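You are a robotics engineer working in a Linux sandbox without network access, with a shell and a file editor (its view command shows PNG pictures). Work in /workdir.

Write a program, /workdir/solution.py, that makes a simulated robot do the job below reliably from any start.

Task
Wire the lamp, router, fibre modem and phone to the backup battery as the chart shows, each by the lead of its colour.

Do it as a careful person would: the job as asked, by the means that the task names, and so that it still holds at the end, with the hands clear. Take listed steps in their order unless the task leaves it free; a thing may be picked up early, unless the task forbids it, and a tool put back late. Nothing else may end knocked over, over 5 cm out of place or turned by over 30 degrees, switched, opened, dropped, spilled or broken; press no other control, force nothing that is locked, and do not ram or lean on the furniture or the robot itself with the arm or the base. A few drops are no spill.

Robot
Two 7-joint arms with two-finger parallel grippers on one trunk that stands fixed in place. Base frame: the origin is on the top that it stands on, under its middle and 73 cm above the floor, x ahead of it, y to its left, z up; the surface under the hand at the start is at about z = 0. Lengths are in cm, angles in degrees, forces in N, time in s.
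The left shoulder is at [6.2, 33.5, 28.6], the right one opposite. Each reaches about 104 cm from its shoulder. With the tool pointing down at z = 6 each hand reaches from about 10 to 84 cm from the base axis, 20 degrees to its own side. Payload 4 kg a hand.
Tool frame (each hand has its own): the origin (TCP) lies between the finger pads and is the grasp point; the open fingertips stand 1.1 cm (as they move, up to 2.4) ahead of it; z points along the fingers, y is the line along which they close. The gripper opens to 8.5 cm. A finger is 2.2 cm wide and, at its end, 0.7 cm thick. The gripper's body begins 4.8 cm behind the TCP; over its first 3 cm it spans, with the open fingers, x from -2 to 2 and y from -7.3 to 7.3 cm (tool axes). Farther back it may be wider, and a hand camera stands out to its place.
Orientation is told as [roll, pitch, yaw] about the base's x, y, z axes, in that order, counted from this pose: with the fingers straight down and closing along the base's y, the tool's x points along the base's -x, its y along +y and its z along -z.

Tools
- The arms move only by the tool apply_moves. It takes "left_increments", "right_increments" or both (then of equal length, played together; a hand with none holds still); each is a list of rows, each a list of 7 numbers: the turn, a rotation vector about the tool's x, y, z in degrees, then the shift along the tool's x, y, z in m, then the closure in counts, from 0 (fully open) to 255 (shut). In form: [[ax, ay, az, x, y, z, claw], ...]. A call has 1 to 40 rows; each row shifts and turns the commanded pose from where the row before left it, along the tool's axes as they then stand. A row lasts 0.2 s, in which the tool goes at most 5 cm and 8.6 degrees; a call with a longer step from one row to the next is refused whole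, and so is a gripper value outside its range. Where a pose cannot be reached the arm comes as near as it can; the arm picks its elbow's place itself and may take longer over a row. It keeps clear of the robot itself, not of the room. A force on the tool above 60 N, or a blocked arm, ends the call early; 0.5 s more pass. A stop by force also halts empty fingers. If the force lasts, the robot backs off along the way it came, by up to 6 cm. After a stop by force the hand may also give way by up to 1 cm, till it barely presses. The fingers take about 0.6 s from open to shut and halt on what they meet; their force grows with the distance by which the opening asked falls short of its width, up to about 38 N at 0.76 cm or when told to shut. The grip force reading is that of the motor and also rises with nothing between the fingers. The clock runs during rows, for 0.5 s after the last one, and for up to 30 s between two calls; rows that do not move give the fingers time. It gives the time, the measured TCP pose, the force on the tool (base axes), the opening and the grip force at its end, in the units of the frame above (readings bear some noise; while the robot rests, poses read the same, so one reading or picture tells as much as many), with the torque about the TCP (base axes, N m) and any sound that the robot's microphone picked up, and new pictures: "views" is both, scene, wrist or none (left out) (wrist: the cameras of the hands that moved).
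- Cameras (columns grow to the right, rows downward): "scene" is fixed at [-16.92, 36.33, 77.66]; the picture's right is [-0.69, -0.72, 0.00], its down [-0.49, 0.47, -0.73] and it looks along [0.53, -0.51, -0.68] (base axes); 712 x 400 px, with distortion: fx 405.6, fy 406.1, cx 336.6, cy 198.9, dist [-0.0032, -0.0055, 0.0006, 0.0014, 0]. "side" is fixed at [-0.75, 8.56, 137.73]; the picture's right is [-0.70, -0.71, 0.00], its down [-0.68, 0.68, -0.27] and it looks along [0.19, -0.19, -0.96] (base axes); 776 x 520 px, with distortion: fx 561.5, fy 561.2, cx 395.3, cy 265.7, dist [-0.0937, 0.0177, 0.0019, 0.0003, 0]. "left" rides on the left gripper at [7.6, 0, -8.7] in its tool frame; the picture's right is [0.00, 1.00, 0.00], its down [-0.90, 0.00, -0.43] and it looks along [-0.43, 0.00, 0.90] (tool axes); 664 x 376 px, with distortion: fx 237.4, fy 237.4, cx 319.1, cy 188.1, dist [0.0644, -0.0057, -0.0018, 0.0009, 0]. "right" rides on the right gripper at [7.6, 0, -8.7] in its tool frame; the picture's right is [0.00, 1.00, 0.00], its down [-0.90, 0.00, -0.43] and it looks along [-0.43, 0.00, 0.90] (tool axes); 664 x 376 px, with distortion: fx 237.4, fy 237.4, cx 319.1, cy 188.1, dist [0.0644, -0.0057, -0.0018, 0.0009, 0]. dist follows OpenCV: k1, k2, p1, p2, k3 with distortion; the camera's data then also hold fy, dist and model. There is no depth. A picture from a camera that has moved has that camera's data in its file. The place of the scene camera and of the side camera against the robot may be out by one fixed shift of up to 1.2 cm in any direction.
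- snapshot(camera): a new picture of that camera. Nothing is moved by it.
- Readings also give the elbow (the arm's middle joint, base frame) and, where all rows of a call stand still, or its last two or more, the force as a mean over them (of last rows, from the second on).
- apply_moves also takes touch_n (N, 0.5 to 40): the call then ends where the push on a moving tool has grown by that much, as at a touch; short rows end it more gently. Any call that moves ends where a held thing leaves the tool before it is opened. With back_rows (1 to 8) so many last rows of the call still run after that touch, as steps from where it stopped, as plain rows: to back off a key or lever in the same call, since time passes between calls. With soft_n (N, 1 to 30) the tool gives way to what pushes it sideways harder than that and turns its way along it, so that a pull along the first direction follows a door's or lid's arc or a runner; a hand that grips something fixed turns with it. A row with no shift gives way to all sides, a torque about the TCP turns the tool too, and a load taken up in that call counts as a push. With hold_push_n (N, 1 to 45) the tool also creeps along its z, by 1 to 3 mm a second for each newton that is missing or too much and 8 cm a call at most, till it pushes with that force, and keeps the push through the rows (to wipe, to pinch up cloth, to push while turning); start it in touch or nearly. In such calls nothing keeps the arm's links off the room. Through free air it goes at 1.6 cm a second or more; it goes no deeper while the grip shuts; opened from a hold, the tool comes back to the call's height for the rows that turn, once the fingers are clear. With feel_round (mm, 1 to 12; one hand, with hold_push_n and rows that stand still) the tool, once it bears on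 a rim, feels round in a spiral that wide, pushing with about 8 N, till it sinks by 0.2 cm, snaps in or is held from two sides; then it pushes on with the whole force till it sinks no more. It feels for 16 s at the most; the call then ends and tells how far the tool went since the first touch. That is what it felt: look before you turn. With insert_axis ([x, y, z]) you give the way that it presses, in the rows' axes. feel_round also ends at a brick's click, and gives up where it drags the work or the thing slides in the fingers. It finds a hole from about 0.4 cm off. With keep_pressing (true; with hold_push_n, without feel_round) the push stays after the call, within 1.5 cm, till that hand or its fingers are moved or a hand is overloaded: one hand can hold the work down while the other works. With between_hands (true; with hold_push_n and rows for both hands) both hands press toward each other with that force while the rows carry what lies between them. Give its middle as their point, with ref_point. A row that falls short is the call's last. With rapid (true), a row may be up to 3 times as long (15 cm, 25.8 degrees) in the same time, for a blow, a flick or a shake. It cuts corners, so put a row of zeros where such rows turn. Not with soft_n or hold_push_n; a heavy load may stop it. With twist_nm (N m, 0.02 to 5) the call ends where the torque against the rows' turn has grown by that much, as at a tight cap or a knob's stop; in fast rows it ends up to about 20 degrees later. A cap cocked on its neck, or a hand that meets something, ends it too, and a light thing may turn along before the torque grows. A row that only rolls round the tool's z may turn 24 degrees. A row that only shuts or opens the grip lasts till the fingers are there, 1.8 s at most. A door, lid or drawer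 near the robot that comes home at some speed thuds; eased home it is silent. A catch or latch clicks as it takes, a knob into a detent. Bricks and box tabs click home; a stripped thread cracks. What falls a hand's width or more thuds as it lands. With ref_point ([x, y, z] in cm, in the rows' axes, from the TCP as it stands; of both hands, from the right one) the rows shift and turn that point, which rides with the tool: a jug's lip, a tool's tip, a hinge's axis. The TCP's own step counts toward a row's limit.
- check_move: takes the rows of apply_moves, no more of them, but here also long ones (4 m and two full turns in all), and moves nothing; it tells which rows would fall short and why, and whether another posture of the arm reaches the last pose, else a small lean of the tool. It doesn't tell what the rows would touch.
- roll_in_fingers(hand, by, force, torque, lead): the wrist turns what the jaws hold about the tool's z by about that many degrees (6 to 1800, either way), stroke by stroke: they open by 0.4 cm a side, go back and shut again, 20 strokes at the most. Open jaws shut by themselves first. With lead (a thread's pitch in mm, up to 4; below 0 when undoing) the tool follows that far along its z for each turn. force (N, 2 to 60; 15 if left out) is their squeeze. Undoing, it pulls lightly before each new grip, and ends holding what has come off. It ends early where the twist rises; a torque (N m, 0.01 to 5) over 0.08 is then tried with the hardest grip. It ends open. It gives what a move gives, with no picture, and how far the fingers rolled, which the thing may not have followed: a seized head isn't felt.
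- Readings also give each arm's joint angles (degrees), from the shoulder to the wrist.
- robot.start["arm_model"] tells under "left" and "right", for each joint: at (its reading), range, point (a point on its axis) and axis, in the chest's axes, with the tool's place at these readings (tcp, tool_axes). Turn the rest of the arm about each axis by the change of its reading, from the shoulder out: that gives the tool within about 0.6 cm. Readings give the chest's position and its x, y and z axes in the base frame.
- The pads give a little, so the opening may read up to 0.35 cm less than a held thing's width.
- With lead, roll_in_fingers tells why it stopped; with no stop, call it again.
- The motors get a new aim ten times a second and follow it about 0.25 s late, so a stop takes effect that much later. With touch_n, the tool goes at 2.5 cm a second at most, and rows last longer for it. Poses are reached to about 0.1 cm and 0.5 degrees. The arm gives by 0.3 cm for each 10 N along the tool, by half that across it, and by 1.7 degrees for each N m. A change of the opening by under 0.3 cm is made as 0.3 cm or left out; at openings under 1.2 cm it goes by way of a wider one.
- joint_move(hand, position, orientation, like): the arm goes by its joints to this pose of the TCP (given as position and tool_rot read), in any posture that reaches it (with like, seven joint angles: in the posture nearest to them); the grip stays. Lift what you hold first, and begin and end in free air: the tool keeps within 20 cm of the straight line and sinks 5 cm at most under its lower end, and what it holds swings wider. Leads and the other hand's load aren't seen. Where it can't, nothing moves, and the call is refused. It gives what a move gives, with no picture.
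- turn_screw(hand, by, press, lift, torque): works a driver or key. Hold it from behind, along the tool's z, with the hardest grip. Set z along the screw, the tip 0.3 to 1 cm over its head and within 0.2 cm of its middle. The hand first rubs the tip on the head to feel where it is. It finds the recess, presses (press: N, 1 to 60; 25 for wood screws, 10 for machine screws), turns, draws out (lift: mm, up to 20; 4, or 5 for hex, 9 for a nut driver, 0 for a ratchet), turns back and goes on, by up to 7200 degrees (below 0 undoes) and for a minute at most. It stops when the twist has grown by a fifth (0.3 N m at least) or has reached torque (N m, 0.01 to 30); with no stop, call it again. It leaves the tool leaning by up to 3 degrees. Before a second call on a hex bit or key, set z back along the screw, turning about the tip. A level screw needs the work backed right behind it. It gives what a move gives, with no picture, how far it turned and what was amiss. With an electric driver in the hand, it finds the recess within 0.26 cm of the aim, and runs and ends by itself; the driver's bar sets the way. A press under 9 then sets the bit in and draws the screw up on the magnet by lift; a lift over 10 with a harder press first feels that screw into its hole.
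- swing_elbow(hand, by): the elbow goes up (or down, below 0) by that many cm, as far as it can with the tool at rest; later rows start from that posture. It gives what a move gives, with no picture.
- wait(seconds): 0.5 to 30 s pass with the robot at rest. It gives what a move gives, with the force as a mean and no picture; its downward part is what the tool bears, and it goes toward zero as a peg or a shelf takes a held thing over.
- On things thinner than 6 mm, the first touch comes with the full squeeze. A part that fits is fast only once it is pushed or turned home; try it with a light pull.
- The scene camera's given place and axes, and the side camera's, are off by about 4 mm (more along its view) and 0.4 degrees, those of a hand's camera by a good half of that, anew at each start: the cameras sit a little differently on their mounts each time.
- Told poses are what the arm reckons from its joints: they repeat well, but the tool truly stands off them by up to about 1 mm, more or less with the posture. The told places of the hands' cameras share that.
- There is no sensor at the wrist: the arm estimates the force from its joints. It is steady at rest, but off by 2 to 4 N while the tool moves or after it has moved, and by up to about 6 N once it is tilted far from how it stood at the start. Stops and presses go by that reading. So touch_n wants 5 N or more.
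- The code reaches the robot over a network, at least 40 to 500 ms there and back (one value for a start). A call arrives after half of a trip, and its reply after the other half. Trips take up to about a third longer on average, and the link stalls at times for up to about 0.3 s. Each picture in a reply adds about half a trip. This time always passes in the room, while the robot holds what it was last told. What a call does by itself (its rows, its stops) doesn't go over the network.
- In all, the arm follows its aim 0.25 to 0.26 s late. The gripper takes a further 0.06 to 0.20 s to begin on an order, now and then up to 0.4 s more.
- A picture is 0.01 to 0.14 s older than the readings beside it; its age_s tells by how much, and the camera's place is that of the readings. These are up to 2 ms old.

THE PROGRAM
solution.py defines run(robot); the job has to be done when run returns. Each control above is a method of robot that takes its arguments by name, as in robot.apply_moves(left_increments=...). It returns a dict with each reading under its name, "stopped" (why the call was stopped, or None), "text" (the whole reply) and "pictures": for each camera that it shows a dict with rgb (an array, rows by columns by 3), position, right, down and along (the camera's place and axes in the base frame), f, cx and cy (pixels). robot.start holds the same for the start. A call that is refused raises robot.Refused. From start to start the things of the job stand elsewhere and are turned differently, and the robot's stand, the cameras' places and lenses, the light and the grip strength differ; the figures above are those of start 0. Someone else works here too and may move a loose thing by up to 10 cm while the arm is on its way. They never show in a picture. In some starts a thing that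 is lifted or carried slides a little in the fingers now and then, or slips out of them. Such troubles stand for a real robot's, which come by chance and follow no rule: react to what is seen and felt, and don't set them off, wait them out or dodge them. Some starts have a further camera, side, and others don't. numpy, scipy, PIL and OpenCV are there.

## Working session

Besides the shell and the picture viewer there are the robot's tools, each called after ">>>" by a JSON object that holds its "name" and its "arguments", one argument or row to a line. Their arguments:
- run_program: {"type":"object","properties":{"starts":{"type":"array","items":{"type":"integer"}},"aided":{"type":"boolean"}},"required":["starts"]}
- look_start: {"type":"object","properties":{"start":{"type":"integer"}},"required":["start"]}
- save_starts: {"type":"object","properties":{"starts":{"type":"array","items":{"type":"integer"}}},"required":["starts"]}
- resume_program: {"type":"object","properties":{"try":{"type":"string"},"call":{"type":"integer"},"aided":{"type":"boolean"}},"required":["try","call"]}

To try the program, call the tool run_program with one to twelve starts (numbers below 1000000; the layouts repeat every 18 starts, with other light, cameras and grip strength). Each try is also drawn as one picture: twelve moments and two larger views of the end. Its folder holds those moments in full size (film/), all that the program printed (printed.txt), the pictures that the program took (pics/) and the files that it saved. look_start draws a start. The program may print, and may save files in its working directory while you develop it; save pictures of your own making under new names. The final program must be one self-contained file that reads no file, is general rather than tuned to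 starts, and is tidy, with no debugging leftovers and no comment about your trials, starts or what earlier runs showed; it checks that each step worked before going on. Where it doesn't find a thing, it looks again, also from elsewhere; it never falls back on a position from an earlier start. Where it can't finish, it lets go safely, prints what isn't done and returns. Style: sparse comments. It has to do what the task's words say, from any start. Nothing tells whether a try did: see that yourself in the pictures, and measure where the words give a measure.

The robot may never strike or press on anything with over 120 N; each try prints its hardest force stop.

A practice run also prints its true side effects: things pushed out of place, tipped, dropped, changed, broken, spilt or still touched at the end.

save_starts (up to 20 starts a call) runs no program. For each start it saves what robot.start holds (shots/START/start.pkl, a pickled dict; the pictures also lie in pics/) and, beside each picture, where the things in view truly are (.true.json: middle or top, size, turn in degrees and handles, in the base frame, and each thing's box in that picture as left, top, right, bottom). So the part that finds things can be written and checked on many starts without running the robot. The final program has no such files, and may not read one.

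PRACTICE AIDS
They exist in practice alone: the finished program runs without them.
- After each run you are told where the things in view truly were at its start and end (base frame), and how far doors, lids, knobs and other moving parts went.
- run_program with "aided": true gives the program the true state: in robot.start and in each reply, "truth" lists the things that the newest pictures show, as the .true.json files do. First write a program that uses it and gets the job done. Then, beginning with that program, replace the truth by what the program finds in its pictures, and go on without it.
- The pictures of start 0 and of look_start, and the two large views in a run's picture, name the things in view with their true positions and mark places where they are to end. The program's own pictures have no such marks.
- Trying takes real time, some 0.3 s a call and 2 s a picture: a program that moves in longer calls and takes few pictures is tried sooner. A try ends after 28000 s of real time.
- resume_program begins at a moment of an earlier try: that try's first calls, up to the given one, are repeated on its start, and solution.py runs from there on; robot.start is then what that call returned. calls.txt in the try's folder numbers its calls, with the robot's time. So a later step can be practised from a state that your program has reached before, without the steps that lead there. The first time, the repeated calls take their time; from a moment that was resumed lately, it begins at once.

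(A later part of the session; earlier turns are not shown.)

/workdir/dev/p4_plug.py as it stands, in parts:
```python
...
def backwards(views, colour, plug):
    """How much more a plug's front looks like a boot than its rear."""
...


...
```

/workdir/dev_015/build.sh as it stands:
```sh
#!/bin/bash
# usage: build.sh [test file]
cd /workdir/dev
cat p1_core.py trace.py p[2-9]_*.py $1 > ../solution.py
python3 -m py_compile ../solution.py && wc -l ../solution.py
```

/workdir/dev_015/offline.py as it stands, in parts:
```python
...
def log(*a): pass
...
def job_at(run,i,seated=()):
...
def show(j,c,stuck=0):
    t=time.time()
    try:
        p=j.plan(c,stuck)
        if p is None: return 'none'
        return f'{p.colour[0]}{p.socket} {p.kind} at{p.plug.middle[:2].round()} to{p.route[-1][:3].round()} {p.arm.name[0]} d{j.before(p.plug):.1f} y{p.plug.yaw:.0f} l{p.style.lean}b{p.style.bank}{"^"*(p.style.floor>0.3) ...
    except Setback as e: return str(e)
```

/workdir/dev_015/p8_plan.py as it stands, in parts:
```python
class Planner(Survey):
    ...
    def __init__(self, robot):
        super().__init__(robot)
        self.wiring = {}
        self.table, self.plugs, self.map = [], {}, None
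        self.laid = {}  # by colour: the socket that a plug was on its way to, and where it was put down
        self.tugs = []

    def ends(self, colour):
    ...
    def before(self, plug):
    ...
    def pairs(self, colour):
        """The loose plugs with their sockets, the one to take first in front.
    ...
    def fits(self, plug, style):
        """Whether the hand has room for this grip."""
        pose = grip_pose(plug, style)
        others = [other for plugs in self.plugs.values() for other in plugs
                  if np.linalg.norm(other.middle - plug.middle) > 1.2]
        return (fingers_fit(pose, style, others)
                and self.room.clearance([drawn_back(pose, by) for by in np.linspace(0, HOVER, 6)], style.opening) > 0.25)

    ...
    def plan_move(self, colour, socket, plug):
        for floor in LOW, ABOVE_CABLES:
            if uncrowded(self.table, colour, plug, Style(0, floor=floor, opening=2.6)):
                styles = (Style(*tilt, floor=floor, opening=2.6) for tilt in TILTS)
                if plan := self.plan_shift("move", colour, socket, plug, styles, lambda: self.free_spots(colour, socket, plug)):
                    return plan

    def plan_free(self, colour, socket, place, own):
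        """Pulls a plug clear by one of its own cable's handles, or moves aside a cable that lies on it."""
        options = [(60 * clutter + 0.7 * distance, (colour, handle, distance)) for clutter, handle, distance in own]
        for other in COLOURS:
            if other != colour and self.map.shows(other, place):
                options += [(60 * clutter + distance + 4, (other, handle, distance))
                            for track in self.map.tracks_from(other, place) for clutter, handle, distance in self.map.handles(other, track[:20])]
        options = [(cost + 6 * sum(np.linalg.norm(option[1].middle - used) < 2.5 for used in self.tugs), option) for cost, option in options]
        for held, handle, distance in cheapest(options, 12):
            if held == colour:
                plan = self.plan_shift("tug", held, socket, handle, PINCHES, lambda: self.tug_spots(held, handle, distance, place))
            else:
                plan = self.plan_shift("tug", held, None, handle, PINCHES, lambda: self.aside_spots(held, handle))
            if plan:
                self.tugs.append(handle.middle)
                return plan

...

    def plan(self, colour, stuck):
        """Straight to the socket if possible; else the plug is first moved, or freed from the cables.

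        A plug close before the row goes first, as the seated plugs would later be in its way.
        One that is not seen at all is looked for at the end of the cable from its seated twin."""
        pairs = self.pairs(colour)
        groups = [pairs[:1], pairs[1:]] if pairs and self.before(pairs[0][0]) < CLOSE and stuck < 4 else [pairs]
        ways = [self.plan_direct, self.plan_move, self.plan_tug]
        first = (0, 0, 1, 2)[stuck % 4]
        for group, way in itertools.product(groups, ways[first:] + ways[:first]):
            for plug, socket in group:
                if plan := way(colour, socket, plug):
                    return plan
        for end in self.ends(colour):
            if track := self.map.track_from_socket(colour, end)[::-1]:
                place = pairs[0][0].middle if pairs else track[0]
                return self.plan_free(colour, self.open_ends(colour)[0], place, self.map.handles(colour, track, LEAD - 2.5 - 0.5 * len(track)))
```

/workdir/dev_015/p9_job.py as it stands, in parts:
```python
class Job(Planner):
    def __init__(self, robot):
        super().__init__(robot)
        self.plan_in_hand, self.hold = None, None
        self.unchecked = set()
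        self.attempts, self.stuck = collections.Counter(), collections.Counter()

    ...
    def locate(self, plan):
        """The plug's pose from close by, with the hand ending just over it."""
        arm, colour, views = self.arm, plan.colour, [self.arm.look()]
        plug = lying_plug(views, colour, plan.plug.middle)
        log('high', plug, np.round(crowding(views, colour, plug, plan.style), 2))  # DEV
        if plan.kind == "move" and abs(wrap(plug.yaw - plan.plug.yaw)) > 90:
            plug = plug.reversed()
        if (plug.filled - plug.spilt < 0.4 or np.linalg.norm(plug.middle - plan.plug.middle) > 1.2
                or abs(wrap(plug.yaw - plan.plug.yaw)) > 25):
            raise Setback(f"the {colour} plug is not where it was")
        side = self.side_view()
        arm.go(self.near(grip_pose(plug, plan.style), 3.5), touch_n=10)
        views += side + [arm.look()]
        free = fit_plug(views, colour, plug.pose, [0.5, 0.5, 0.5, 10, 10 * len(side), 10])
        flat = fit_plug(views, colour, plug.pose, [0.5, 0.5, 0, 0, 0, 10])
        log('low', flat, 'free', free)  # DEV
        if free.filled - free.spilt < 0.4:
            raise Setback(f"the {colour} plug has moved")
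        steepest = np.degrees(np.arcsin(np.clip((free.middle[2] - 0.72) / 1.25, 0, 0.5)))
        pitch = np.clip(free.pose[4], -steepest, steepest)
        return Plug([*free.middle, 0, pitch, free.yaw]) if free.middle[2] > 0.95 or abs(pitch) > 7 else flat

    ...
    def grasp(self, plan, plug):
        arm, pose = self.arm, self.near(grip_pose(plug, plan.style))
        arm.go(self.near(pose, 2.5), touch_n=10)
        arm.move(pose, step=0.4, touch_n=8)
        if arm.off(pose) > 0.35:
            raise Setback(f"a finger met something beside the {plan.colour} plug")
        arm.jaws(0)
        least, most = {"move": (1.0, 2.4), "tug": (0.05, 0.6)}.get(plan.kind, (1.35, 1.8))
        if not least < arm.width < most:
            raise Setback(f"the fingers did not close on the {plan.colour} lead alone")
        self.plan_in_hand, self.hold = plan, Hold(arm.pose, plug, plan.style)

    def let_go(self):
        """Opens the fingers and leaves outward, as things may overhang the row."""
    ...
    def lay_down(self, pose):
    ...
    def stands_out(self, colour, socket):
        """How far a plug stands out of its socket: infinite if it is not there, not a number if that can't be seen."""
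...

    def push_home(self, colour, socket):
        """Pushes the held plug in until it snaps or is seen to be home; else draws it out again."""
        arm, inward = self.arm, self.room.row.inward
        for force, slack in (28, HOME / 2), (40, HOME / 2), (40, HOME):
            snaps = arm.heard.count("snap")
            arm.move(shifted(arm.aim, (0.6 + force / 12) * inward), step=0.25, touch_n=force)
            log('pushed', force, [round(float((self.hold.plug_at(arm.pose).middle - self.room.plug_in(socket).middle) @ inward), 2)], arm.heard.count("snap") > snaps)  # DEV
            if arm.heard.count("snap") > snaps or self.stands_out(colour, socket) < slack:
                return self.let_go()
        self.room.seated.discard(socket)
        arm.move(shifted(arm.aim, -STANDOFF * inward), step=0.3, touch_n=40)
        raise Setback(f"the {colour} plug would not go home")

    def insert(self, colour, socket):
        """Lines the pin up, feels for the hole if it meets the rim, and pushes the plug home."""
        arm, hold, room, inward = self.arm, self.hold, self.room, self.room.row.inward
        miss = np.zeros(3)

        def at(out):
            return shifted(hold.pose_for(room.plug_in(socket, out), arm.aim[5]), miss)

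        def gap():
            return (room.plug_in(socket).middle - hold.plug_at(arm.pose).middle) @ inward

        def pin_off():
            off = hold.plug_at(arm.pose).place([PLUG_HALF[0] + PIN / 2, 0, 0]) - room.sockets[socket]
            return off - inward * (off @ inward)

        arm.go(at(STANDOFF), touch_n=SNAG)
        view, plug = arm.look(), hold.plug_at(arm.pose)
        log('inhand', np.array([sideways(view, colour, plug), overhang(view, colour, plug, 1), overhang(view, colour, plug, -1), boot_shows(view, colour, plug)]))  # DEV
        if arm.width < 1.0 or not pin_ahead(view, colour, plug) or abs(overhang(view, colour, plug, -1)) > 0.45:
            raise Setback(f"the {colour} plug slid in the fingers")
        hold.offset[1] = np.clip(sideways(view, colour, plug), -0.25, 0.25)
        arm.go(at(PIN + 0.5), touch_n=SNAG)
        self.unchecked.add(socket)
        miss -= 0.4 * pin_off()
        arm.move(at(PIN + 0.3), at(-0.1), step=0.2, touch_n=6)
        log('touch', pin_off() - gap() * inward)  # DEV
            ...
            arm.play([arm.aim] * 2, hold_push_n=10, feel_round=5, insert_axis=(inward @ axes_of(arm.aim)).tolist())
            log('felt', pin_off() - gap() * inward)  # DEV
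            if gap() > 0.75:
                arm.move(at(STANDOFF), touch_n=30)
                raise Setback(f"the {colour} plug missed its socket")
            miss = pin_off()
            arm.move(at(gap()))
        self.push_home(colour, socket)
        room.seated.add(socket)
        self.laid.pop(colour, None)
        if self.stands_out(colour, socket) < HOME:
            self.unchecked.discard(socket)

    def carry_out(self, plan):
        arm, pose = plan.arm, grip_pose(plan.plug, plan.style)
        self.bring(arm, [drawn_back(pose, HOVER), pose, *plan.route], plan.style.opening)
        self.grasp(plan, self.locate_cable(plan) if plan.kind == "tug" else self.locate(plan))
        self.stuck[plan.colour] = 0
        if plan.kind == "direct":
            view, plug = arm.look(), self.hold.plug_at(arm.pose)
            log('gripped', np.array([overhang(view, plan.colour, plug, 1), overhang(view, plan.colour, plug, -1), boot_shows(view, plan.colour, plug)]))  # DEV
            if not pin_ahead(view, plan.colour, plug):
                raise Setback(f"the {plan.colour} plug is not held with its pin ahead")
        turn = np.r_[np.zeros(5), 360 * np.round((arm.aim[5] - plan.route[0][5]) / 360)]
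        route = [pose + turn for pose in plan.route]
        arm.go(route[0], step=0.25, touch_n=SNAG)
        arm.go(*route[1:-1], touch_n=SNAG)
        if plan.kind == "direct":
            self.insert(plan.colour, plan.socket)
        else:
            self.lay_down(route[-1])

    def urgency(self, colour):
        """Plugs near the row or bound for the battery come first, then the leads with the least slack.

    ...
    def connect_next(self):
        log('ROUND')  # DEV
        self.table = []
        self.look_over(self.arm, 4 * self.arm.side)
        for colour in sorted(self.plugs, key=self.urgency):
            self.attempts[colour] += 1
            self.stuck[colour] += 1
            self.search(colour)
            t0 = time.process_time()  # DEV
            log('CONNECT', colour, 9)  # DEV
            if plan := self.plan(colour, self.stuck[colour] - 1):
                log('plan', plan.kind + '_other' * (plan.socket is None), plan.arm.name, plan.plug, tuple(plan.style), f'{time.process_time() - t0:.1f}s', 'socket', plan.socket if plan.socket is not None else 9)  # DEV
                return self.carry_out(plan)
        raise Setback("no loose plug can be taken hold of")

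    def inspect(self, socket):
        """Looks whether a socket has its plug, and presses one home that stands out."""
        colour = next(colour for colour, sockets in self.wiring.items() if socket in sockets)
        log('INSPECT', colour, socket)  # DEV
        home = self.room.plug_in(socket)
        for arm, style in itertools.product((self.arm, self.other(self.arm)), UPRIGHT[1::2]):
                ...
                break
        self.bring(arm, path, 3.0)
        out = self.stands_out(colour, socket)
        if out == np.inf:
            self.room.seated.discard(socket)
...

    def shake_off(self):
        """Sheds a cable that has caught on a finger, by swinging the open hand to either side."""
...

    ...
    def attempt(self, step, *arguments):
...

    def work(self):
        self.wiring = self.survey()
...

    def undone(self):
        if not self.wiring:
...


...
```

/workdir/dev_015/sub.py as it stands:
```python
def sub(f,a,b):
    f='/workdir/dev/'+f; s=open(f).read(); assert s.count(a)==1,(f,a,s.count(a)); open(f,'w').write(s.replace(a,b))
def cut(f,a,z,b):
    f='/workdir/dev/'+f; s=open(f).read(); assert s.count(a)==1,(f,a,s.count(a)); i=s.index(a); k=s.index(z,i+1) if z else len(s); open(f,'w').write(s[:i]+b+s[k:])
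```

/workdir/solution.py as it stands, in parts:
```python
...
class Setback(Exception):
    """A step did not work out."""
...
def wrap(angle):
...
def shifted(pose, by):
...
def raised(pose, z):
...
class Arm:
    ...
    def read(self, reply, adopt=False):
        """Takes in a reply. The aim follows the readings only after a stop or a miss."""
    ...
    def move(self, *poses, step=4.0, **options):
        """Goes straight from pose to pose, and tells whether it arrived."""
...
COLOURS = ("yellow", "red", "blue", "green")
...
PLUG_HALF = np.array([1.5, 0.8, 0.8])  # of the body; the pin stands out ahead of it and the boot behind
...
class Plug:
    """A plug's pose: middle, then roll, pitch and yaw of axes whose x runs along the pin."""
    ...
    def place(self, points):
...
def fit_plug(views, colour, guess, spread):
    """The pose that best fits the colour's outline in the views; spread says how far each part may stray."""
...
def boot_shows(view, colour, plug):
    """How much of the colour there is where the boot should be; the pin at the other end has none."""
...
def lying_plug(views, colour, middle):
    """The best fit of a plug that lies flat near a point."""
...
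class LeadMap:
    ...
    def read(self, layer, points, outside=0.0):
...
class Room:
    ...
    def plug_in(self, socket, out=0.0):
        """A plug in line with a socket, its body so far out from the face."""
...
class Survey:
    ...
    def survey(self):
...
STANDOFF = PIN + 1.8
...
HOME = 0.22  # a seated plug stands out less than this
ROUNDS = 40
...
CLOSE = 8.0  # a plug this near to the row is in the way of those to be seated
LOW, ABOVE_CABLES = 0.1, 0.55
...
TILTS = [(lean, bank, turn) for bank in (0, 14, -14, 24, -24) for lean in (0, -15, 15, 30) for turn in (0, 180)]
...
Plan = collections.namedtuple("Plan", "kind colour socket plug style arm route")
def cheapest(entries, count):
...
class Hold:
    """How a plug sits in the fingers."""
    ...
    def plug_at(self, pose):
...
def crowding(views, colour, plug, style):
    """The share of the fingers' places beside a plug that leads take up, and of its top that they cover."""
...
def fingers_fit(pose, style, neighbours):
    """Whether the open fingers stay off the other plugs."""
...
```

View /workdir/view/m.png

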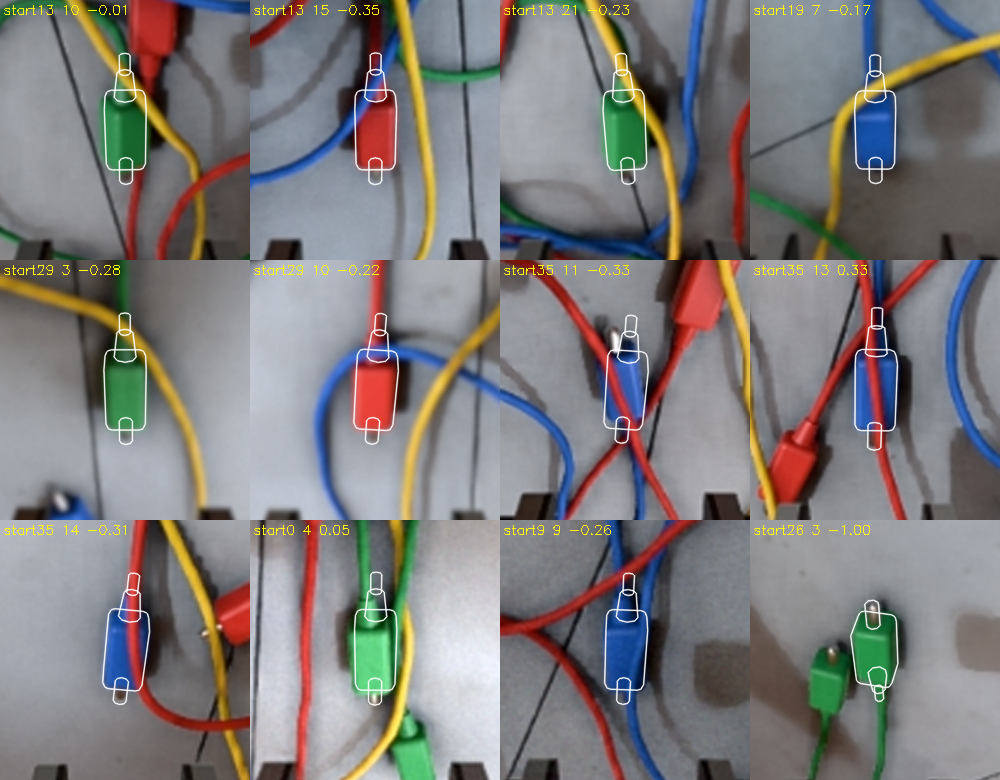

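```bash
cd /workdir; python3 - <<'E'
exec(open('/workdir/dev/sub.py').read())
cut('p9_job.py','        plug = lying_plug(views, colour, plan.plug.middle)','            raise Setback(f"the {colour} plug is not where','''        plug = fit_plug(views, colour, plan.plug.pose, LYING)
        log('high', plug, np.round(crowding(views, colour, plug, plan.style), 2), f'bw{backwards(views, colour, plug):.2f}')  # DEV
        if (plug.filled - plug.spilt < 0.4 or np.linalg.norm(plug.middle - plan.plug.middle) > 1.2
                or abs(wrap(plug.yaw - plan.plug.yaw)) > 25 or plan.kind == "direct" and backwards(views, colour, plug) > 0.5):
''')
sub('p9_job.py','self.attempts, self.stuck = collections.Counter(), collections.Counter()','self.attempts = collections.Counter()')
sub('p9_job.py','''        self.plan_in_hand, self.hold = plan, Hold(arm.pose, plug, plan.style)
''','''        self.plan_in_hand, self.hold = plan, Hold(arm.pose, plug, plan.style)
        arm.heard.discard("snap")
''')
cut('p9_job.py','    def push_home(','    def insert(','''    def gap(self, socket):
        """How far the held plug is from home, going by the hand's place."""
        return (self.room.plug_in(socket).middle - self.hold.plug_at(self.arm.pose).middle) @ self.room.row.inward

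    def push_home(self, colour, socket):
        """Pushes the held plug until it snaps in. Failing that it must be felt and seen to be home, or is drawn out."""
        arm, inward = self.arm, self.room.row.inward
        for force in 28, 40, 40:
            arm.move(shifted(arm.aim, (0.6 + force / 12) * inward), step=0.25, touch_n=force)
            log('pushed', force, [round(float(-self.gap(socket)), 2)], "snap" in arm.heard)  # DEV
            if "snap" in arm.heard:
                break
        else:
            if socket not in self.room.seated and not (abs(self.gap(socket)) < HOME and self.stands_out(colour, socket) < HOME):
                arm.move(shifted(arm.aim, -STANDOFF * inward), step=0.3, touch_n=40)
                raise Setback(f"the {colour} plug would not go home")
        self.room.seated.add(socket)
        self.laid.pop(colour, None)
        self.let_go()

''')
sub('p9_job.py','''        def gap():
            return (room.plug_in(socket).middle - hold.plug_at(arm.pose).middle) @ inward

''','')
s=open('/workdir/dev/p9_job.py').read().replace(' gap()',' self.gap(socket)').replace('(gap())','(self.gap(socket))'); open('/workdir/dev/p9_job.py','w').write(s)
sub('p9_job.py','''        room.seated.add(socket)
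        self.laid.pop(colour, None)
        if self.stands_out''','''        if self.stands_out''')
sub('p9_job.py','''        self.stuck[plan.colour] = 0
''','')
s=open('/workdir/dev/p9_job.py').read().replace('boot_shows(view, colour, plug)','boot_shows(view, colour, plug, 0)').replace('boot_shows(view, plan.colour, plug)','boot_shows(view, plan.colour, plug, 0)'); open('/workdir/dev/p9_job.py','w').write(s)
sub('p9_job.py','''            self.lay_down(route[-1])
''','''            self.lay_down(route[-1])
        if plan.kind != "tug":
            self.forget(plan.plug.middle)
''')
sub('p9_job.py','''            self.stuck[colour] += 1
''','')
sub('p9_job.py','self.plan(colour, self.stuck[colour] - 1)','self.plan(colour)')
cut('p9_job.py','        out = self.stands_out(colour, socket)\n        if out == np.inf:','    def shake_off','''        out, seated = self.stands_out(colour, socket), self.room.seated
        if out > 2 * HOME:
            seated.discard(socket)
        if out == np.inf or socket in seated:
            self.unchecked.discard(socket)
        if out != np.inf and (out > HOME or socket not in seated):
            plug = self.room.plug_in(socket, np.nan_to_num(out))
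            self.grasp(Plan("press", colour, socket, Plug(raised(plug.pose, PLUG_HALF[2])), style, arm, []), plug)
            self.push_home(colour, socket)
            self.unchecked.discard(socket)

''')
cut('p9_job.py','    def work(self):','    def undone','''    def popped(self):
        return any("pop" in arm.heard for arm in self.arms)

    def work(self):
        self.wiring = self.survey()
        seated, everything = self.room.seated, set(range(len(self.room.sockets)))
        for _ in range(ROUNDS):
            if seated != everything:
                self.attempt(self.connect_next)
            if seated == everything or self.popped():
                self.unchecked |= seated
                self.left.heard, self.right.heard = set(), set()
            for socket in sorted(self.unchecked, key=lambda socket: -self.arm.side * self.room.sockets[socket][1]):
                self.attempt(self.inspect, socket)
            if seated == everything and not self.unchecked:
                self.attempt(self.arm.park)
                if not self.popped():
                    return

''')
# planner
sub('p8_plan.py','''        self.tugs = []
''','''        self.tried = []  # ways and grips that have not brought a plug away, each with its place

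    def times(self, what, place, within=0.8):
        return sum(tried == what and np.linalg.norm(at - place) < within for tried, at in self.tried)

    def forget(self, place):
        self.tried = [(what, at) for what, at in self.tried if np.linalg.norm(at - place) > 1.5]
''')
sub('p8_plan.py','''        """Whether the hand has room for this grip."""''','''        """Whether this grip is new for the place, and the hand has room for it."""''')
sub('p8_plan.py','''        return (fingers_fit(pose, style, others)
''','''        return (not self.times(style, plug.middle) and fingers_fit(pose, style, others)
''')
sub('p8_plan.py','''for tilt in TILTS)
                if plan''','''for tilt in TILTS if floor == LOW or abs(tilt[1]) < 20)
                if plan''')
sub('p8_plan.py','''6 * sum(np.linalg.norm(option[1].middle - used) < 2.5 for used in self.tugs)''','''6 * self.times("pinch", option[1].middle, 2.5)''')
sub('p8_plan.py','self.tugs.append(handle.middle)','self.tried.append(("pinch", handle.middle))')
sub('p8_plan.py','def plan(self, colour, stuck):','def plan(self, colour):')
cut('p8_plan.py','        groups = [pairs[:1]','        for end in self.ends(colour):\n            if track','''        urgent = any(self.before(plug) < CLOSE for plug, _ in pairs[:1])
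        options = [((self.times(way, plug.middle, 1.5) // 2, urgent * k), (way, plug, socket))
                   for way in (self.plan_direct, self.plan_move, self.plan_tug) for k, (plug, socket) in enumerate(pairs)]
        for way, plug, socket in cheapest(options, len(options)):
            if plan := way(colour, socket, plug):
                self.tried += [(way, plug.middle), (plan.style, plan.plug.middle)]
                return plan
''')
sub('offline.py','j.plan(c,stuck)','j.plan(c)')
E
bash dev/build.sh; python3 -m pyflakes solution.py 2>/dev/null | head; grep -n "rolled(0)\|stuck\|\.tugs" dev/p*.py; python3 - <<'E'
exec(open('/workdir/dev/offline.py').read())
j=job_at('015_start13',0)
for c in COLOURS:
    print([show(j,c) for _ in range(1)])
for _ in range(6): print(show(j,'red'))
E
```

```text
1593 ../solution.py
['y3 direct at[ 38. -12.] to[ 36. -15.   6.] l d3.6 y84 l11b-20 0.1s']
['r5 direct at[25. -3.] to[37. 14.  5.] l d16.8 y-62 l11b0 0.1s']
['b0 direct at[37. 11.] to[36. -0.  6.] l d4.6 y-57 l11b7 0.1s']
['g7 direct at[ 25. -16.] to[ 37. -43.   6.] r d16.4 y113 l11b7 0.1s']
r5 direct at[25. -3.] to[37. 14.  5.] l d16.8 y-62 l11b0 0.0s
r1 direct at[20. -6.] to[37. -5.  5.] l d21.4 y-63 l11b0 0.0s
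r1 direct at[20. -6.] to[37. -5.  5.] l d21.4 y-63 l11b0 0.0s
r5 move at[25. -3.] to[28. -7.  3.] l d16.8 y-62 l0b0 0.3s
r5 move at[25. -3.] to[28. -7.  3.] l d16.8 y-62 l0b0 0.3s
r1 move at[20. -6.] to[ 22. -10.   3.] l d21.4 y-63 l0b0 0.3s
```

>>> {"name": "run_program", "arguments": {
  "starts": [36,37,38,39,40,41,42,43,44,45,46,47]
}}

```text
start 36: the program ran to its end; ended at 1253 s after 564 calls; force stops 0; side effects: none; picture: runs/016_start36/film.png
truly, at the start (base frame, cm): yellow lead middle [24.5, -41.9, 0.4]; yellow plug middle [30.6, -25.7, 0.8], turned -118.0 degrees; yellow plug middle [34.7, -29.6, 0.8], turned -106.0 degrees; red lead middle [29.3, 6.4, 0.3]; red plug middle [27.3, -10.1, 0.8], turned 94.0 degrees; red plug middle [32.5, -10.0, 0.8], turned 84.0 degrees; blue lead middle [35.7, 12.7, 0.3]; blue plug middle [31.0, -2.9, 0.8], turned -147.0 degrees; blue plug middle [36.1, -3.9, 0.8], turned 68.0 degrees; green lead middle [24.2, -33.9, 0.3]; green plug middle [14.6, -20.1, 0.8], turned 146.0 degrees; green plug middle [19.3, -18.0, 0.8], turned 171.0 degrees
truly, at the end (base frame, cm): yellow lead middle [29.5, 2.3, 1.7]; yellow plug middle [40.0, 24.5, 3.5], turned 82.0 degrees; yellow plug middle [40.0, -20.0, 3.5], turned 69.0 degrees; red lead middle [29.6, -7.5, 2.6]; red plug middle [39.9, -10.0, 3.5], turned -90.0 degrees; red plug middle [40.0, 9.0, 3.5], turned -166.0 degrees; blue lead middle [26.1, -15.3, 2.4]; blue plug middle [39.7, -33.5, 3.5], turned 117.0 degrees; blue plug middle [40.0, -5.0, 3.5], turned 106.0 degrees; green lead middle [36.7, -27.7, 1.8]; green plug middle [40.0, -15.0, 3.5], turned -91.0 degrees; green plug middle [40.0, -48.5, 3.5], turned 113.0 degrees
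All four leads are plugged in.

start 37: the program ran to its end; ended at 731 s after 345 calls; force stops 0; side effects: none; picture: runs/016_start37/film.png
truly, at the start (base frame, cm): yellow lead middle [26.5, -38.5, 0.4]; yellow plug middle [31.0, -21.8, 0.8], turned -108.0 degrees; yellow plug middle [35.1, -25.0, 0.8], turned -97.0 degrees; red lead middle [26.9, 13.4, 0.3]; red plug middle [19.1, -1.2, 0.8], turned 132.0 degrees; red plug middle [23.9, -3.1, 0.8], turned 84.0 degrees; blue lead middle [30.6, 27.0, 0.4]; blue plug middle [31.3, 10.5, 0.8], turned -67.0 degrees; blue plug middle [36.4, 11.2, 0.8], turned 106.0 degrees; green lead middle [25.7, -35.3, 0.4]; green plug middle [20.6, -19.6, 0.8], turned 146.0 degrees; green plug middle [25.8, -18.6, 0.8], turned 152.0 degrees
truly, at the end (base frame, cm): yellow lead middle [33.1, 7.0, 1.8]; yellow plug middle [39.9, 29.5, 3.5], turned 126.0 degrees; yellow plug middle [39.9, -14.9, 3.4], turned -66.0 degrees; red lead middle [24.1, 5.1, 1.2]; red plug middle [40.0, -5.0, 3.5], turned -151.0 degrees; red plug middle [40.0, 14.0, 3.5], turned -139.0 degrees; blue lead middle [31.1, -17.7, 1.9]; blue plug middle [40.0, -28.5, 3.5], turned -90.0 degrees; blue plug middle [39.9, -0.1, 3.5], turned -132.0 degrees; green lead middle [26.1, -27.3, 1.1]; green plug middle [40.0, -10.0, 3.5], turned 31.0 degrees; green plug middle [40.0, -43.5, 3.5], turned 20.0 degrees
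All four leads are plugged in.

start 38: the program ran to its end; ended at 840 s after 420 calls; force stops 0; side effects: none; picture: runs/016_start38/film.png
truly, at the start (base frame, cm): yellow lead middle [27.0, -26.1, 0.3]; yellow plug middle [31.8, -10.1, 0.8], turned -5.0 degrees; yellow plug middle [36.5, -12.3, 0.8], turned -7.0 degrees; red lead middle [21.3, 16.8, 0.3]; red plug middle [19.0, 0.2, 0.8], turned 93.0 degrees; red plug middle [24.2, 0.3, 0.8], turned 90.0 degrees; blue lead middle [38.4, 25.3, 0.3]; blue plug middle [36.7, 9.8, 0.8], turned 85.0 degrees; blue plug middle [41.8, 8.6, 0.8], turned 89.0 degrees; green lead middle [20.3, -41.7, 0.3]; green plug middle [21.5, -25.0, 0.8], turned 49.0 degrees; green plug middle [26.6, -26.2, 0.8], turned 92.0 degrees
truly, at the end (base frame, cm): yellow lead middle [37.0, 2.9, 2.1]; yellow plug middle [44.9, 29.4, 3.5], turned -4.0 degrees; yellow plug middle [45.0, -15.0, 3.5], turned -17.0 degrees; red lead middle [29.1, 5.2, 1.3]; red plug middle [45.0, -5.0, 3.5], turned -98.0 degrees; red plug middle [45.0, 14.0, 3.5], turned -143.0 degrees; blue lead middle [34.9, -13.4, 2.4]; blue plug middle [45.0, -28.5, 3.5], turned -90.0 degrees; blue plug middle [45.0, 0.0, 3.5], turned 92.0 degrees; green lead middle [36.8, -23.8, 2.6]; green plug middle [45.0, -10.0, 3.5], turned -89.0 degrees; green plug middle [45.0, -43.5, 3.5], turned 90.0 degrees
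All four leads are plugged in.

start 39: the program ran to its end; ended at 845 s after 355 calls; force stops 0; side effects: none; picture: runs/016_start39/film.png
truly, at the start (base frame, cm): yellow lead middle [33.0, -29.0, 0.3]; yellow plug middle [36.6, -12.6, 0.8], turned 159.0 degrees; yellow plug middle [41.4, -14.6, 0.8], turned 65.0 degrees; red lead middle [22.7, 27.1, 0.3]; red plug middle [26.0, 10.7, 0.8], turned 112.0 degrees; red plug middle [30.9, 12.5, 0.8], turned 109.0 degrees; blue lead middle [36.6, 12.6, 0.3]; blue plug middle [28.3, -0.8, 0.8], turned 60.0 degrees; blue plug middle [32.4, -4.0, 0.8], turned 63.0 degrees; green lead middle [27.0, -40.6, 0.4]; green plug middle [20.9, -24.6, 0.8], turned 94.0 degrees; green plug middle [25.6, -24.5, 0.8], turned -78.0 degrees
truly, at the end (base frame, cm): yellow lead middle [33.5, 7.2, 1.2]; yellow plug middle [45.0, 29.5, 3.5], turned 82.0 degrees; yellow plug middle [45.0, -15.0, 3.5], turned 87.0 degrees; red lead middle [29.5, 2.9, 1.3]; red plug middle [45.0, -5.0, 3.5], turned 146.0 degrees; red plug middle [45.0, 14.0, 3.5], turned 95.0 degrees; blue lead middle [30.2, -14.9, 1.2]; blue plug middle [44.9, -28.5, 3.4], turned -179.0 degrees; blue plug middle [45.0, 0.0, 3.5], turned 131.0 degrees; green lead middle [30.9, -27.0, 1.1]; green plug middle [45.0, -10.0, 3.5], turned -38.0 degrees; green plug middle [45.0, -43.5, 3.5], turned -6.0 degrees
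All four leads are plugged in.

start 40: the program ran to its end; ended at 971 s after 434 calls; force stops 0; side effects: none; picture: runs/016_start40/film.png
truly, at the start (base frame, cm): yellow lead middle [35.9, -32.9, 0.3]; yellow plug middle [30.5, -17.1, 0.8], turned 127.0 degrees; yellow plug middle [35.6, -16.2, 0.8], turned 92.0 degrees; red lead middle [27.1, 22.4, 0.3]; red plug middle [19.9, 7.4, 0.8], turned 79.0 degrees; red plug middle [24.9, 5.9, 0.8], turned 75.0 degrees; blue lead middle [21.6, 9.2, 0.4]; blue plug middle [27.6, -6.2, 0.8], turned 144.0 degrees; blue plug middle [32.1, -3.5, 0.8], turned 108.0 degrees; green lead middle [17.9, -46.1, 0.3]; green plug middle [19.3, -29.4, 0.8], turned 53.0 degrees; green plug middle [24.3, -30.6, 0.8], turned 73.0 degrees
truly, at the end (base frame, cm): yellow lead middle [28.6, 2.0, 1.4]; yellow plug middle [40.0, 24.5, 3.5], turned 43.0 degrees; yellow plug middle [40.0, -20.0, 3.5], turned 84.0 degrees; red lead middle [33.1, 6.8, 1.5]; red plug middle [40.0, 9.0, 3.5], turned -22.0 degrees; red plug middle [40.0, -10.0, 3.5], turned -128.0 degrees; blue lead middle [25.5, -16.8, 1.4]; blue plug middle [40.0, -33.5, 3.5], turned 139.0 degrees; blue plug middle [39.9, -5.0, 3.5], turned -46.0 degrees; green lead middle [34.2, -36.1, 1.3]; green plug middle [40.0, -15.0, 3.5], turned -90.0 degrees; green plug middle [40.0, -48.5, 3.5], turned -88.0 degrees
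All four leads are plugged in.

start 41: the program ran to its end; ended at 1124 s after 493 calls; force stops 2, the hardest at 84 N; side effects: none; picture: runs/016_start41/film.png
truly, at the start (base frame, cm): yellow lead middle [31.8, -27.1, 0.4]; yellow plug middle [33.1, -10.6, 0.8], turned -102.0 degrees; yellow plug middle [38.3, -11.6, 0.8], turned -76.0 degrees; red lead middle [25.4, 19.9, 0.5]; red plug middle [19.6, 4.3, 0.8], turned 45.0 degrees; red plug middle [24.7, 3.1, 0.8], turned -100.0 degrees; blue lead middle [26.7, 19.8, 0.3]; blue plug middle [29.1, 2.4, 0.8], turned 102.0 degrees; blue plug middle [34.1, 5.9, 0.8], turned 123.0 degrees; green lead middle [33.2, -25.0, 0.4]; green plug middle [21.5, -13.2, 0.8], turned 154.0 degrees; green plug middle [25.6, -10.0, 0.8], turned 146.0 degrees
truly, at the end (base frame, cm): yellow lead middle [36.2, 5.7, 1.6]; yellow plug middle [45.0, 29.5, 3.5], turned 85.0 degrees; yellow plug middle [45.0, -15.0, 3.5], turned -83.0 degrees; red lead middle [30.2, 5.7, 1.0]; red plug middle [45.0, -5.0, 3.5], turned 143.0 degrees; red plug middle [45.0, 14.0, 3.5], turned 90.0 degrees; blue lead middle [37.5, -5.8, 1.7]; blue plug middle [45.0, -28.5, 3.5], turned -90.0 degrees; blue plug middle [44.9, 0.0, 3.5], turned 153.0 degrees; green lead middle [40.5, -28.9, 1.3]; green plug middle [45.0, -10.0, 3.5], turned 90.0 degrees; green plug middle [44.9, -43.5, 3.5], turned -179.0 degrees
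All four leads are plugged in.

start 42: the program ran to its end; ended at 808 s after 350 calls; force stops 0; side effects: none; picture: runs/016_start42/film.png
truly, at the start (base frame, cm): yellow lead middle [31.5, -44.4, 0.3]; yellow plug middle [26.6, -28.5, 0.8], turned 126.0 degrees; yellow plug middle [31.7, -27.7, 0.8], turned 91.0 degrees; red lead middle [8.2, 14.5, 0.3]; red plug middle [14.3, -1.0, 0.8], turned 122.0 degrees; red plug middle [18.8, 1.6, 0.8], turned 119.0 degrees; blue lead middle [32.0, 8.7, 0.3]; blue plug middle [25.9, -5.8, 0.8], turned 70.0 degrees; blue plug middle [30.5, -8.3, 0.8], turned 73.0 degrees; green lead middle [17.5, -36.2, 0.3]; green plug middle [12.3, -20.4, 0.8], turned 76.0 degrees; green plug middle [17.4, -19.5, 0.8], turned 96.0 degrees
truly, at the end (base frame, cm): yellow lead middle [29.8, -0.1, 1.6]; yellow plug middle [40.0, 24.5, 3.5], turned -90.0 degrees; yellow plug middle [40.0, -20.0, 3.5], turned -14.0 degrees; red lead middle [24.1, 0.2, 1.3]; red plug middle [40.0, -10.0, 3.5], turned -95.0 degrees; red plug middle [40.0, 9.0, 3.5], turned -159.0 degrees; blue lead middle [27.6, -14.3, 1.4]; blue plug middle [40.0, -33.5, 3.5], turned 125.0 degrees; blue plug middle [40.0, -5.0, 3.5], turned -144.0 degrees; green lead middle [26.0, -32.0, 1.2]; green plug middle [40.0, -15.0, 3.5], turned -88.0 degrees; green plug middle [40.0, -48.5, 3.5], turned -75.0 degrees
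All four leads are plugged in.

start 43: the program ran to its end; ended at 799 s after 386 calls; force stops 0; side effects: none; picture: runs/016_start43/film.png
truly, at the start (base frame, cm): yellow lead middle [38.3, -34.5, 0.3]; yellow plug middle [33.1, -18.7, 0.8], turned 135.0 degrees; yellow plug middle [38.3, -17.8, 0.8], turned 91.0 degrees; red lead middle [11.7, 4.8, 0.3]; red plug middle [20.1, -9.7, 0.8], turned 131.0 degrees; red plug middle [24.1, -6.4, 0.8], turned 128.0 degrees; blue lead middle [36.9, 17.2, 0.3]; blue plug middle [30.7, 1.7, 0.8], turned 100.0 degrees; blue plug middle [35.8, 0.5, 0.8], turned 95.0 degrees; green lead middle [29.4, -22.1, 0.3]; green plug middle [33.0, -7.6, 0.8], turned 78.0 degrees; green plug middle [38.2, -7.8, 0.8], turned 62.0 degrees
truly, at the end (base frame, cm): yellow lead middle [39.7, 3.4, 2.3]; yellow plug middle [45.0, 29.5, 3.5], turned 46.0 degrees; yellow plug middle [45.0, -15.0, 3.5], turned -10.0 degrees; red lead middle [29.1, 4.7, 1.2]; red plug middle [45.0, -5.0, 3.5], turned -1.0 degrees; red plug middle [44.9, 13.8, 3.5], turned 175.0 degrees; blue lead middle [41.9, -3.7, 3.5]; blue plug middle [44.9, 0.1, 3.5], turned 168.0 degrees; green lead middle [36.8, -21.4, 2.8]; green plug middle [45.0, -10.0, 3.5], turned -90.0 degrees; green plug middle [45.0, -43.5, 3.5], turned 90.0 degrees
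All four leads are plugged in.

start 44: the program ran to its end; ended at 763 s after 372 calls; force stops 0; side effects: none; picture: runs/016_start44/film.png
truly, at the start (base frame, cm): yellow lead middle [27.2, -35.5, 0.3]; yellow plug middle [31.3, -19.4, 0.8], turned 103.0 degrees; yellow plug middle [36.1, -21.4, 0.8], turned 70.0 degrees; red lead middle [11.0, 13.2, 0.3]; red plug middle [17.3, -2.2, 0.8], turned 123.0 degrees; red plug middle [21.7, 0.4, 0.8], turned 120.0 degrees; blue lead middle [30.4, 11.7, 0.3]; blue plug middle [26.8, -4.6, 0.8], turned 109.0 degrees; blue plug middle [32.0, -4.9, 0.8], turned 104.0 degrees; green lead middle [27.1, -46.8, 0.4]; green plug middle [18.1, -32.9, 0.8], turned -64.0 degrees; green plug middle [22.7, -30.7, 0.8], turned -72.0 degrees
truly, at the end (base frame, cm): yellow lead middle [28.5, 2.5, 1.3]; yellow plug middle [39.9, 24.4, 3.5], turned 6.0 degrees; yellow plug middle [39.9, -19.9, 3.5], turned 82.0 degrees; red lead middle [24.2, 0.9, 1.1]; red plug middle [39.9, -10.0, 3.4], turned 170.0 degrees; red plug middle [40.0, 9.0, 3.5], turned -147.0 degrees; blue lead middle [25.4, -17.1, 1.1]; blue plug middle [39.9, -33.5, 3.4], turned 170.0 degrees; blue plug middle [40.0, -5.0, 3.5], turned 117.0 degrees; green lead middle [32.0, -35.1, 1.8]; green plug middle [40.0, -15.0, 3.5], turned -87.0 degrees; green plug middle [40.0, -48.5, 3.5], turned 42.0 degrees
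All four leads are plugged in.

start 45: the program ran to its end; ended at 1461 s after 651 calls; force stops 0; side effects: none; picture: runs/016_start45/film.png
truly, at the start (base frame, cm): yellow lead middle [27.6, -37.8, 0.3]; yellow plug middle [32.6, -20.9, 0.8], turned 47.0 degrees; yellow plug middle [36.6, -25.5, 0.8], turned -171.0 degrees; red lead middle [34.5, 5.2, 0.3]; red plug middle [36.4, -6.2, 0.8], turned 41.0 degrees; red plug middle [40.6, -9.2, 0.8], turned 66.0 degrees; blue lead middle [39.4, 21.9, 0.3]; blue plug middle [35.8, 7.0, 0.8], turned 59.0 degrees; blue plug middle [40.5, 4.8, 0.8], turned 81.0 degrees; green lead middle [24.9, -38.1, 0.5]; green plug middle [23.1, -21.5, 0.8], turned 52.0 degrees; green plug middle [28.3, -21.9, 0.8], turned -88.0 degrees
truly, at the end (base frame, cm): yellow lead middle [34.2, 4.8, 1.6]; yellow plug middle [44.9, 29.4, 3.5], turned 10.0 degrees; yellow plug middle [44.9, -15.0, 3.5], turned -15.0 degrees; red lead middle [35.7, 6.0, 2.2]; red plug middle [44.9, -5.0, 3.5], turned 170.0 degrees; red plug middle [45.0, 14.0, 3.5], turned 90.0 degrees; blue lead middle [35.5, -12.6, 3.3]; blue plug middle [44.9, -28.4, 3.5], turned -92.0 degrees; blue plug middle [44.8, -0.1, 3.5], turned 111.0 degrees; green lead middle [31.1, -25.3, 1.4]; green plug middle [45.0, -10.0, 3.5], turned 6.0 degrees; green plug middle [45.0, -43.5, 3.5], turned 11.0 degrees
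All four leads are plugged in.

start 46: the program ran to its end; ended at 889 s after 408 calls; force stops 0; side effects: none; picture: runs/016_start46/film.png
truly, at the start (base frame, cm): yellow lead middle [30.7, -25.9, 0.3]; yellow plug middle [32.5, -9.3, 0.8], turned 69.0 degrees; yellow plug middle [37.5, -10.7, 0.8], turned 82.0 degrees; red lead middle [20.1, 16.0, 0.3]; red plug middle [24.5, -0.1, 0.8], turned 116.0 degrees; red plug middle [29.2, 2.0, 0.8], turned 113.0 degrees; blue lead middle [39.1, 16.3, 0.3]; blue plug middle [34.6, 1.6, 0.8], turned 70.0 degrees; blue plug middle [39.2, -0.8, 0.8], turned 77.0 degrees; green lead middle [19.1, -40.9, 0.3]; green plug middle [24.3, -25.0, 0.8], turned 45.0 degrees; green plug middle [28.9, -27.4, 0.8], turned -116.0 degrees
truly, at the end (base frame, cm): yellow lead middle [33.7, 7.1, 1.2]; yellow plug middle [45.0, 29.5, 3.5], turned -30.0 degrees; yellow plug middle [45.0, -15.0, 3.5], turned 27.0 degrees; red lead middle [29.7, 2.5, 1.4]; red plug middle [44.9, -5.0, 3.5], turned 9.0 degrees; red plug middle [45.0, 14.0, 3.5], turned 58.0 degrees; blue lead middle [32.1, -16.3, 2.4]; blue plug middle [45.0, -28.5, 3.5], turned 171.0 degrees; blue plug middle [44.8, 0.1, 3.4], turned -117.0 degrees; green lead middle [33.6, -26.7, 1.5]; green plug middle [45.0, -43.5, 3.5], turned 20.0 degrees; green plug middle [45.0, -10.0, 3.5], turned -39.0 degrees
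All four leads are plugged in.

start 47: the program ran to its end; ended at 968 s after 448 calls; force stops 0; side effects: none; picture: runs/016_start47/film.png
truly, at the start (base frame, cm): yellow lead middle [34.4, -25.0, 0.3]; yellow plug middle [28.8, -8.9, 0.8], turned 109.0 degrees; yellow plug middle [34.0, -9.5, 0.8], turned 77.0 degrees; red lead middle [31.8, 27.2, 0.3]; red plug middle [25.0, 12.0, 0.8], turned 73.0 degrees; red plug middle [30.0, 10.6, 0.8], turned -51.0 degrees; blue lead middle [32.4, 15.4, 0.7]; blue plug middle [35.2, -0.6, 0.8], turned -133.0 degrees; blue plug middle [40.1, 0.9, 0.8], turned 163.0 degrees; green lead middle [27.3, -40.5, 0.3]; green plug middle [26.4, -23.9, 0.8], turned 61.0 degrees; green plug middle [31.6, -24.4, 0.8], turned 55.0 degrees
truly, at the end (base frame, cm): yellow lead middle [33.9, 6.4, 1.4]; yellow plug middle [44.9, 29.5, 3.5], turned 26.0 degrees; yellow plug middle [44.8, -14.9, 3.4], turned 0.0 degrees; red lead middle [29.3, 4.7, 1.2]; red plug middle [44.9, -5.0, 3.5], turned 139.0 degrees; red plug middle [44.9, 13.9, 3.5], turned 112.0 degrees; blue lead middle [39.6, -4.4, 3.1]; blue plug middle [45.0, -28.5, 3.5], turned -90.0 degrees; blue plug middle [44.9, 0.1, 3.5], turned -180.0 degrees; green lead middle [42.3, -22.7, 2.5]; green plug middle [45.0, -10.0, 3.5], turned -104.0 degrees; green plug middle [45.0, -43.5, 3.5], turned 65.0 degrees
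All four leads are plugged in.
```

```bash
cd /workdir; python3 dev/rep.py 016 -b | grep -v '^$' | cut -c1-150
```

```text
== start 36 L 0 [] t 1253 All four leads are plugged in.
B0 Y3 S-.21 
2 Y4 direct L (32,-23,32) l11^ z0.98 p-5 !! SNAG row 4
3 Y4 direct L (33,-17,17) l11^ !! SNAG row 2
4 Y4 direct L (31,-15,18) l11b20 !! SNAG row 2
5 Y4 tug L (26,-14,43) l0
Y4 G7 
8 G9 tug_other R (27,5,-91) l0 10.7s
9 G2 tug L (27,-1,113) l30 31.2s
G2 B6 P28:-.19 P40:-.10 P40:-.07 S-.05f0.88 
12 R1 tug L (37,-30,-29) l15 !! the red lead is not where it was
13 R5 tug L (34,-11,-20) l0
R5 
15 R1 tug L (36,-31,-43) l30 !! the fingers did not close on the red lead alone
16 R1 tug L (34,-29,-53) l0 !! the fingers did not close on the red lead alone
17 R1 tug L (36,-31,-43) l30b14 !! the red lead is not where it was
18 R1 tug L (31,-25,-54) l0 !! SNAG row 2
19 R1 move R (34,-34,73) l0^
R1 S.23 P28:-.20 P40:-.16 P40:-.12 S.27 P28:-.04 P40:.03 P40:.08 S-.21 
== start 37 L 1 [] t 731 All four leads are plugged in.
B0 Y3 Y4 G7 G2 
5 B6 direct L (31,7,-13) l11^ !! SNAG row 7
B6 R5 R1 S.29 P28:-.25 P40:-.21 P40:-.14 
== start 38 L 2 [] t 840 All four leads are plugged in.
B0 P28:-.12 P40:.10* Y3 Y4 
3 G7 direct R (30,-4,76) l11^ !! SNAG row 3
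G7 G2 
6 B6 direct L (38,6,321) l11^ !! the blue plug slid in the fingers
7 B6 direct L (35,-32,-52) l11 z0.99 p0 !! the fingers did not close on the blue lead alone
8 B6 direct L (35,-32,-51) l11 z1.01 p0 !! the fingers did not close on the blue lead alone
9 B6 move R (35,-32,-51) l-15
B6 R5 R1 
== start 39 L 3 [] t 845 All four leads are plugged in.
Y3 B0 P28:-.39 P40:.03* Y4 
3 G7 tug R (24,-27,116) l-15b14T
G7 G2 B6 R1 
8 R5 tug L (29,17,-56) l-15
R5 
== start 40 L 4 [] t 971 All four leads are plugged in.
Y3 B0 Y4 
3 G7 tug L (21,-33,87) l-15 !! the fingers did not close on the green lead alone
4 G7 tug R (21,-36,85) l30b14 !! the fingers did not close on the green lead alone
5 G2 tug L (18,-34,77) l-15b14
G2 G7 B6 
9 R9 tug_other L (29,0,143) l0 !! SNAG row 3
10 R1 tug R (27,5,-100) l0
R1 R5 
== start 41 L 5 ['SURVEY the chart could not be matched to the labels', 'SURVEY the chart could not be matched to the labels'] t 1124 All four leads a
Y3 B0 Y4 
3 G7 direct R (30,-2,126) l11^ !! the right hand fell short
4 !! the right hand could not rise !! shake off
5 G2 move R (29,-2,161) l0b-14^ z1.15 p-5
G2 G7 
8 B6 direct R (29,3,-64) l11b-20 !! the fingers did not close on the blue lead alone
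B6 R5 R1 S.35 P28:-.06 P40:-.02 P40:.03 S.23 P28:-.10 P40:-.06 P40:.02 
== start 42 L 6 [] t 807 All four leads are plugged in.
Y3 B0 Y4 
3 G7 move L (12,-17,109) l-15b-24 z1.02 p0
G7 
5 G2 direct L (12,-23,97) l11b20 !! the fingers did not close on the green lead alone
G2 B6 R5 R1 
== start 43 L 7 [] t 799 All four leads are plugged in.
Y3 B0 Y4 G7 
4 G2 tug L (31,-5,47) l0
G2 
6 B6 move R (32,2,-65) l30b-14^ !! the right hand fell short
7 B6 tug R (30,5,-68) l-15 !! the fingers did not close on the blue lead alone
8 B6 tug R (29,8,-76) l0
B6 R5 S-.23 R1 S-.33 S.23 P28:-.21 P40:-.16 P40:-.13 S-.21f0.92 S.23 P28:-.18 P40:-.10 P40:-.05 
== start 44 L 8 [] t 763 All four leads are plugged in.
Y3 B0 P28:-.44 P40:.07* Y4 S.25 S.21 
3 G7 move L (18,-29,127) l30b14T^
G7 G2 B6 P28:-.48 P40:-.09* 
7 R5 direct R (23,-0,-67) l11^ !! the red plug slid in the fingers
R5 R1 
== start 45 L 9 [] t 1461 All four leads are plugged in.
0 R5 move L (41,-9,-126) l-15
B0 Y3 Y4 
4 G7 direct R (31,-5,80) l11^ !! SNAG row 3
G7 G2 
7 B6 direct L (36,5,-69) l11^ z1.04 p0 !! the blue plug is not held with its pin ahead
8 B6 direct R (38,10,-62) l11 !! the blue plug slid in the fingers
B6 R1 
11 R5 tug R (40,-6,-77) l30b14 !! SNAG row 1
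12 R9 tug_other R (38,-17,99) l0 !! SNAG row 3
13 R5 move R (38,-12,-136) l0^ !! a finger met something beside the red plug
14 R5 move R (38,-12,-141) l0T^ z1.11 p0 !! SNAG row 4
15 !! SNAG row 1 !! shake off
16 R5 tug R (35,-8,-101) l0
17 R5 direct L (21,-4,132) l11 z0.87 p6 !! the fingers did not close on the red lead alone
18 R5 direct L (21,-4,132) l11 z0.85 p6 !! the fingers did not close on the red lead alone
19 R5 move L (21,-4,132) l0 z0.84 p6
20 R5 direct L (24,1,114) l11 z0.90 p10 !! the fingers did not close on the red lead alone
21 R5 direct L (24,1,114) l11 z0.84 p10 !! the fingers did not close on the red lead alone
22 R5 move L (24,1,113) l0
R5 
== start 46 L 10 [] t 889 All four leads are plugged in.
B0 Y3 Y4 G2 
4 R1 tug L (24,10,-50) l0
R1 
6 G7 move L (20,-15,57) l0
G7 
8 B6 tug L (36,16,-107) l0T !! SNAG row 19
9 B6 direct L (37,-4,-39) l11^ !! stopped in row 2 (left hand): the held thing left the tool; the commanded pose is now the measured one
B6 R5 
== start 47 L 11 [] t 968 All four leads are plugged in.
B0 Y3 Y4 
3 G7 direct R (32,-8,88) l11^ !! the green plug is not held with its pin ahead
G7 
5 G2 move L (15,-24,-149) l15 8.6s
G2 B6 
8 R5 direct R (30,4,-94) l11^ !! SNAG row 12
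R5 
10 R1 direct R (25,12,-98) l11 S1.55 P28:-.76 P40:-.72 P40:-.69 <pop> !! the blue plug would not go home S.21f0.56
B6 S.19f0.70 
```

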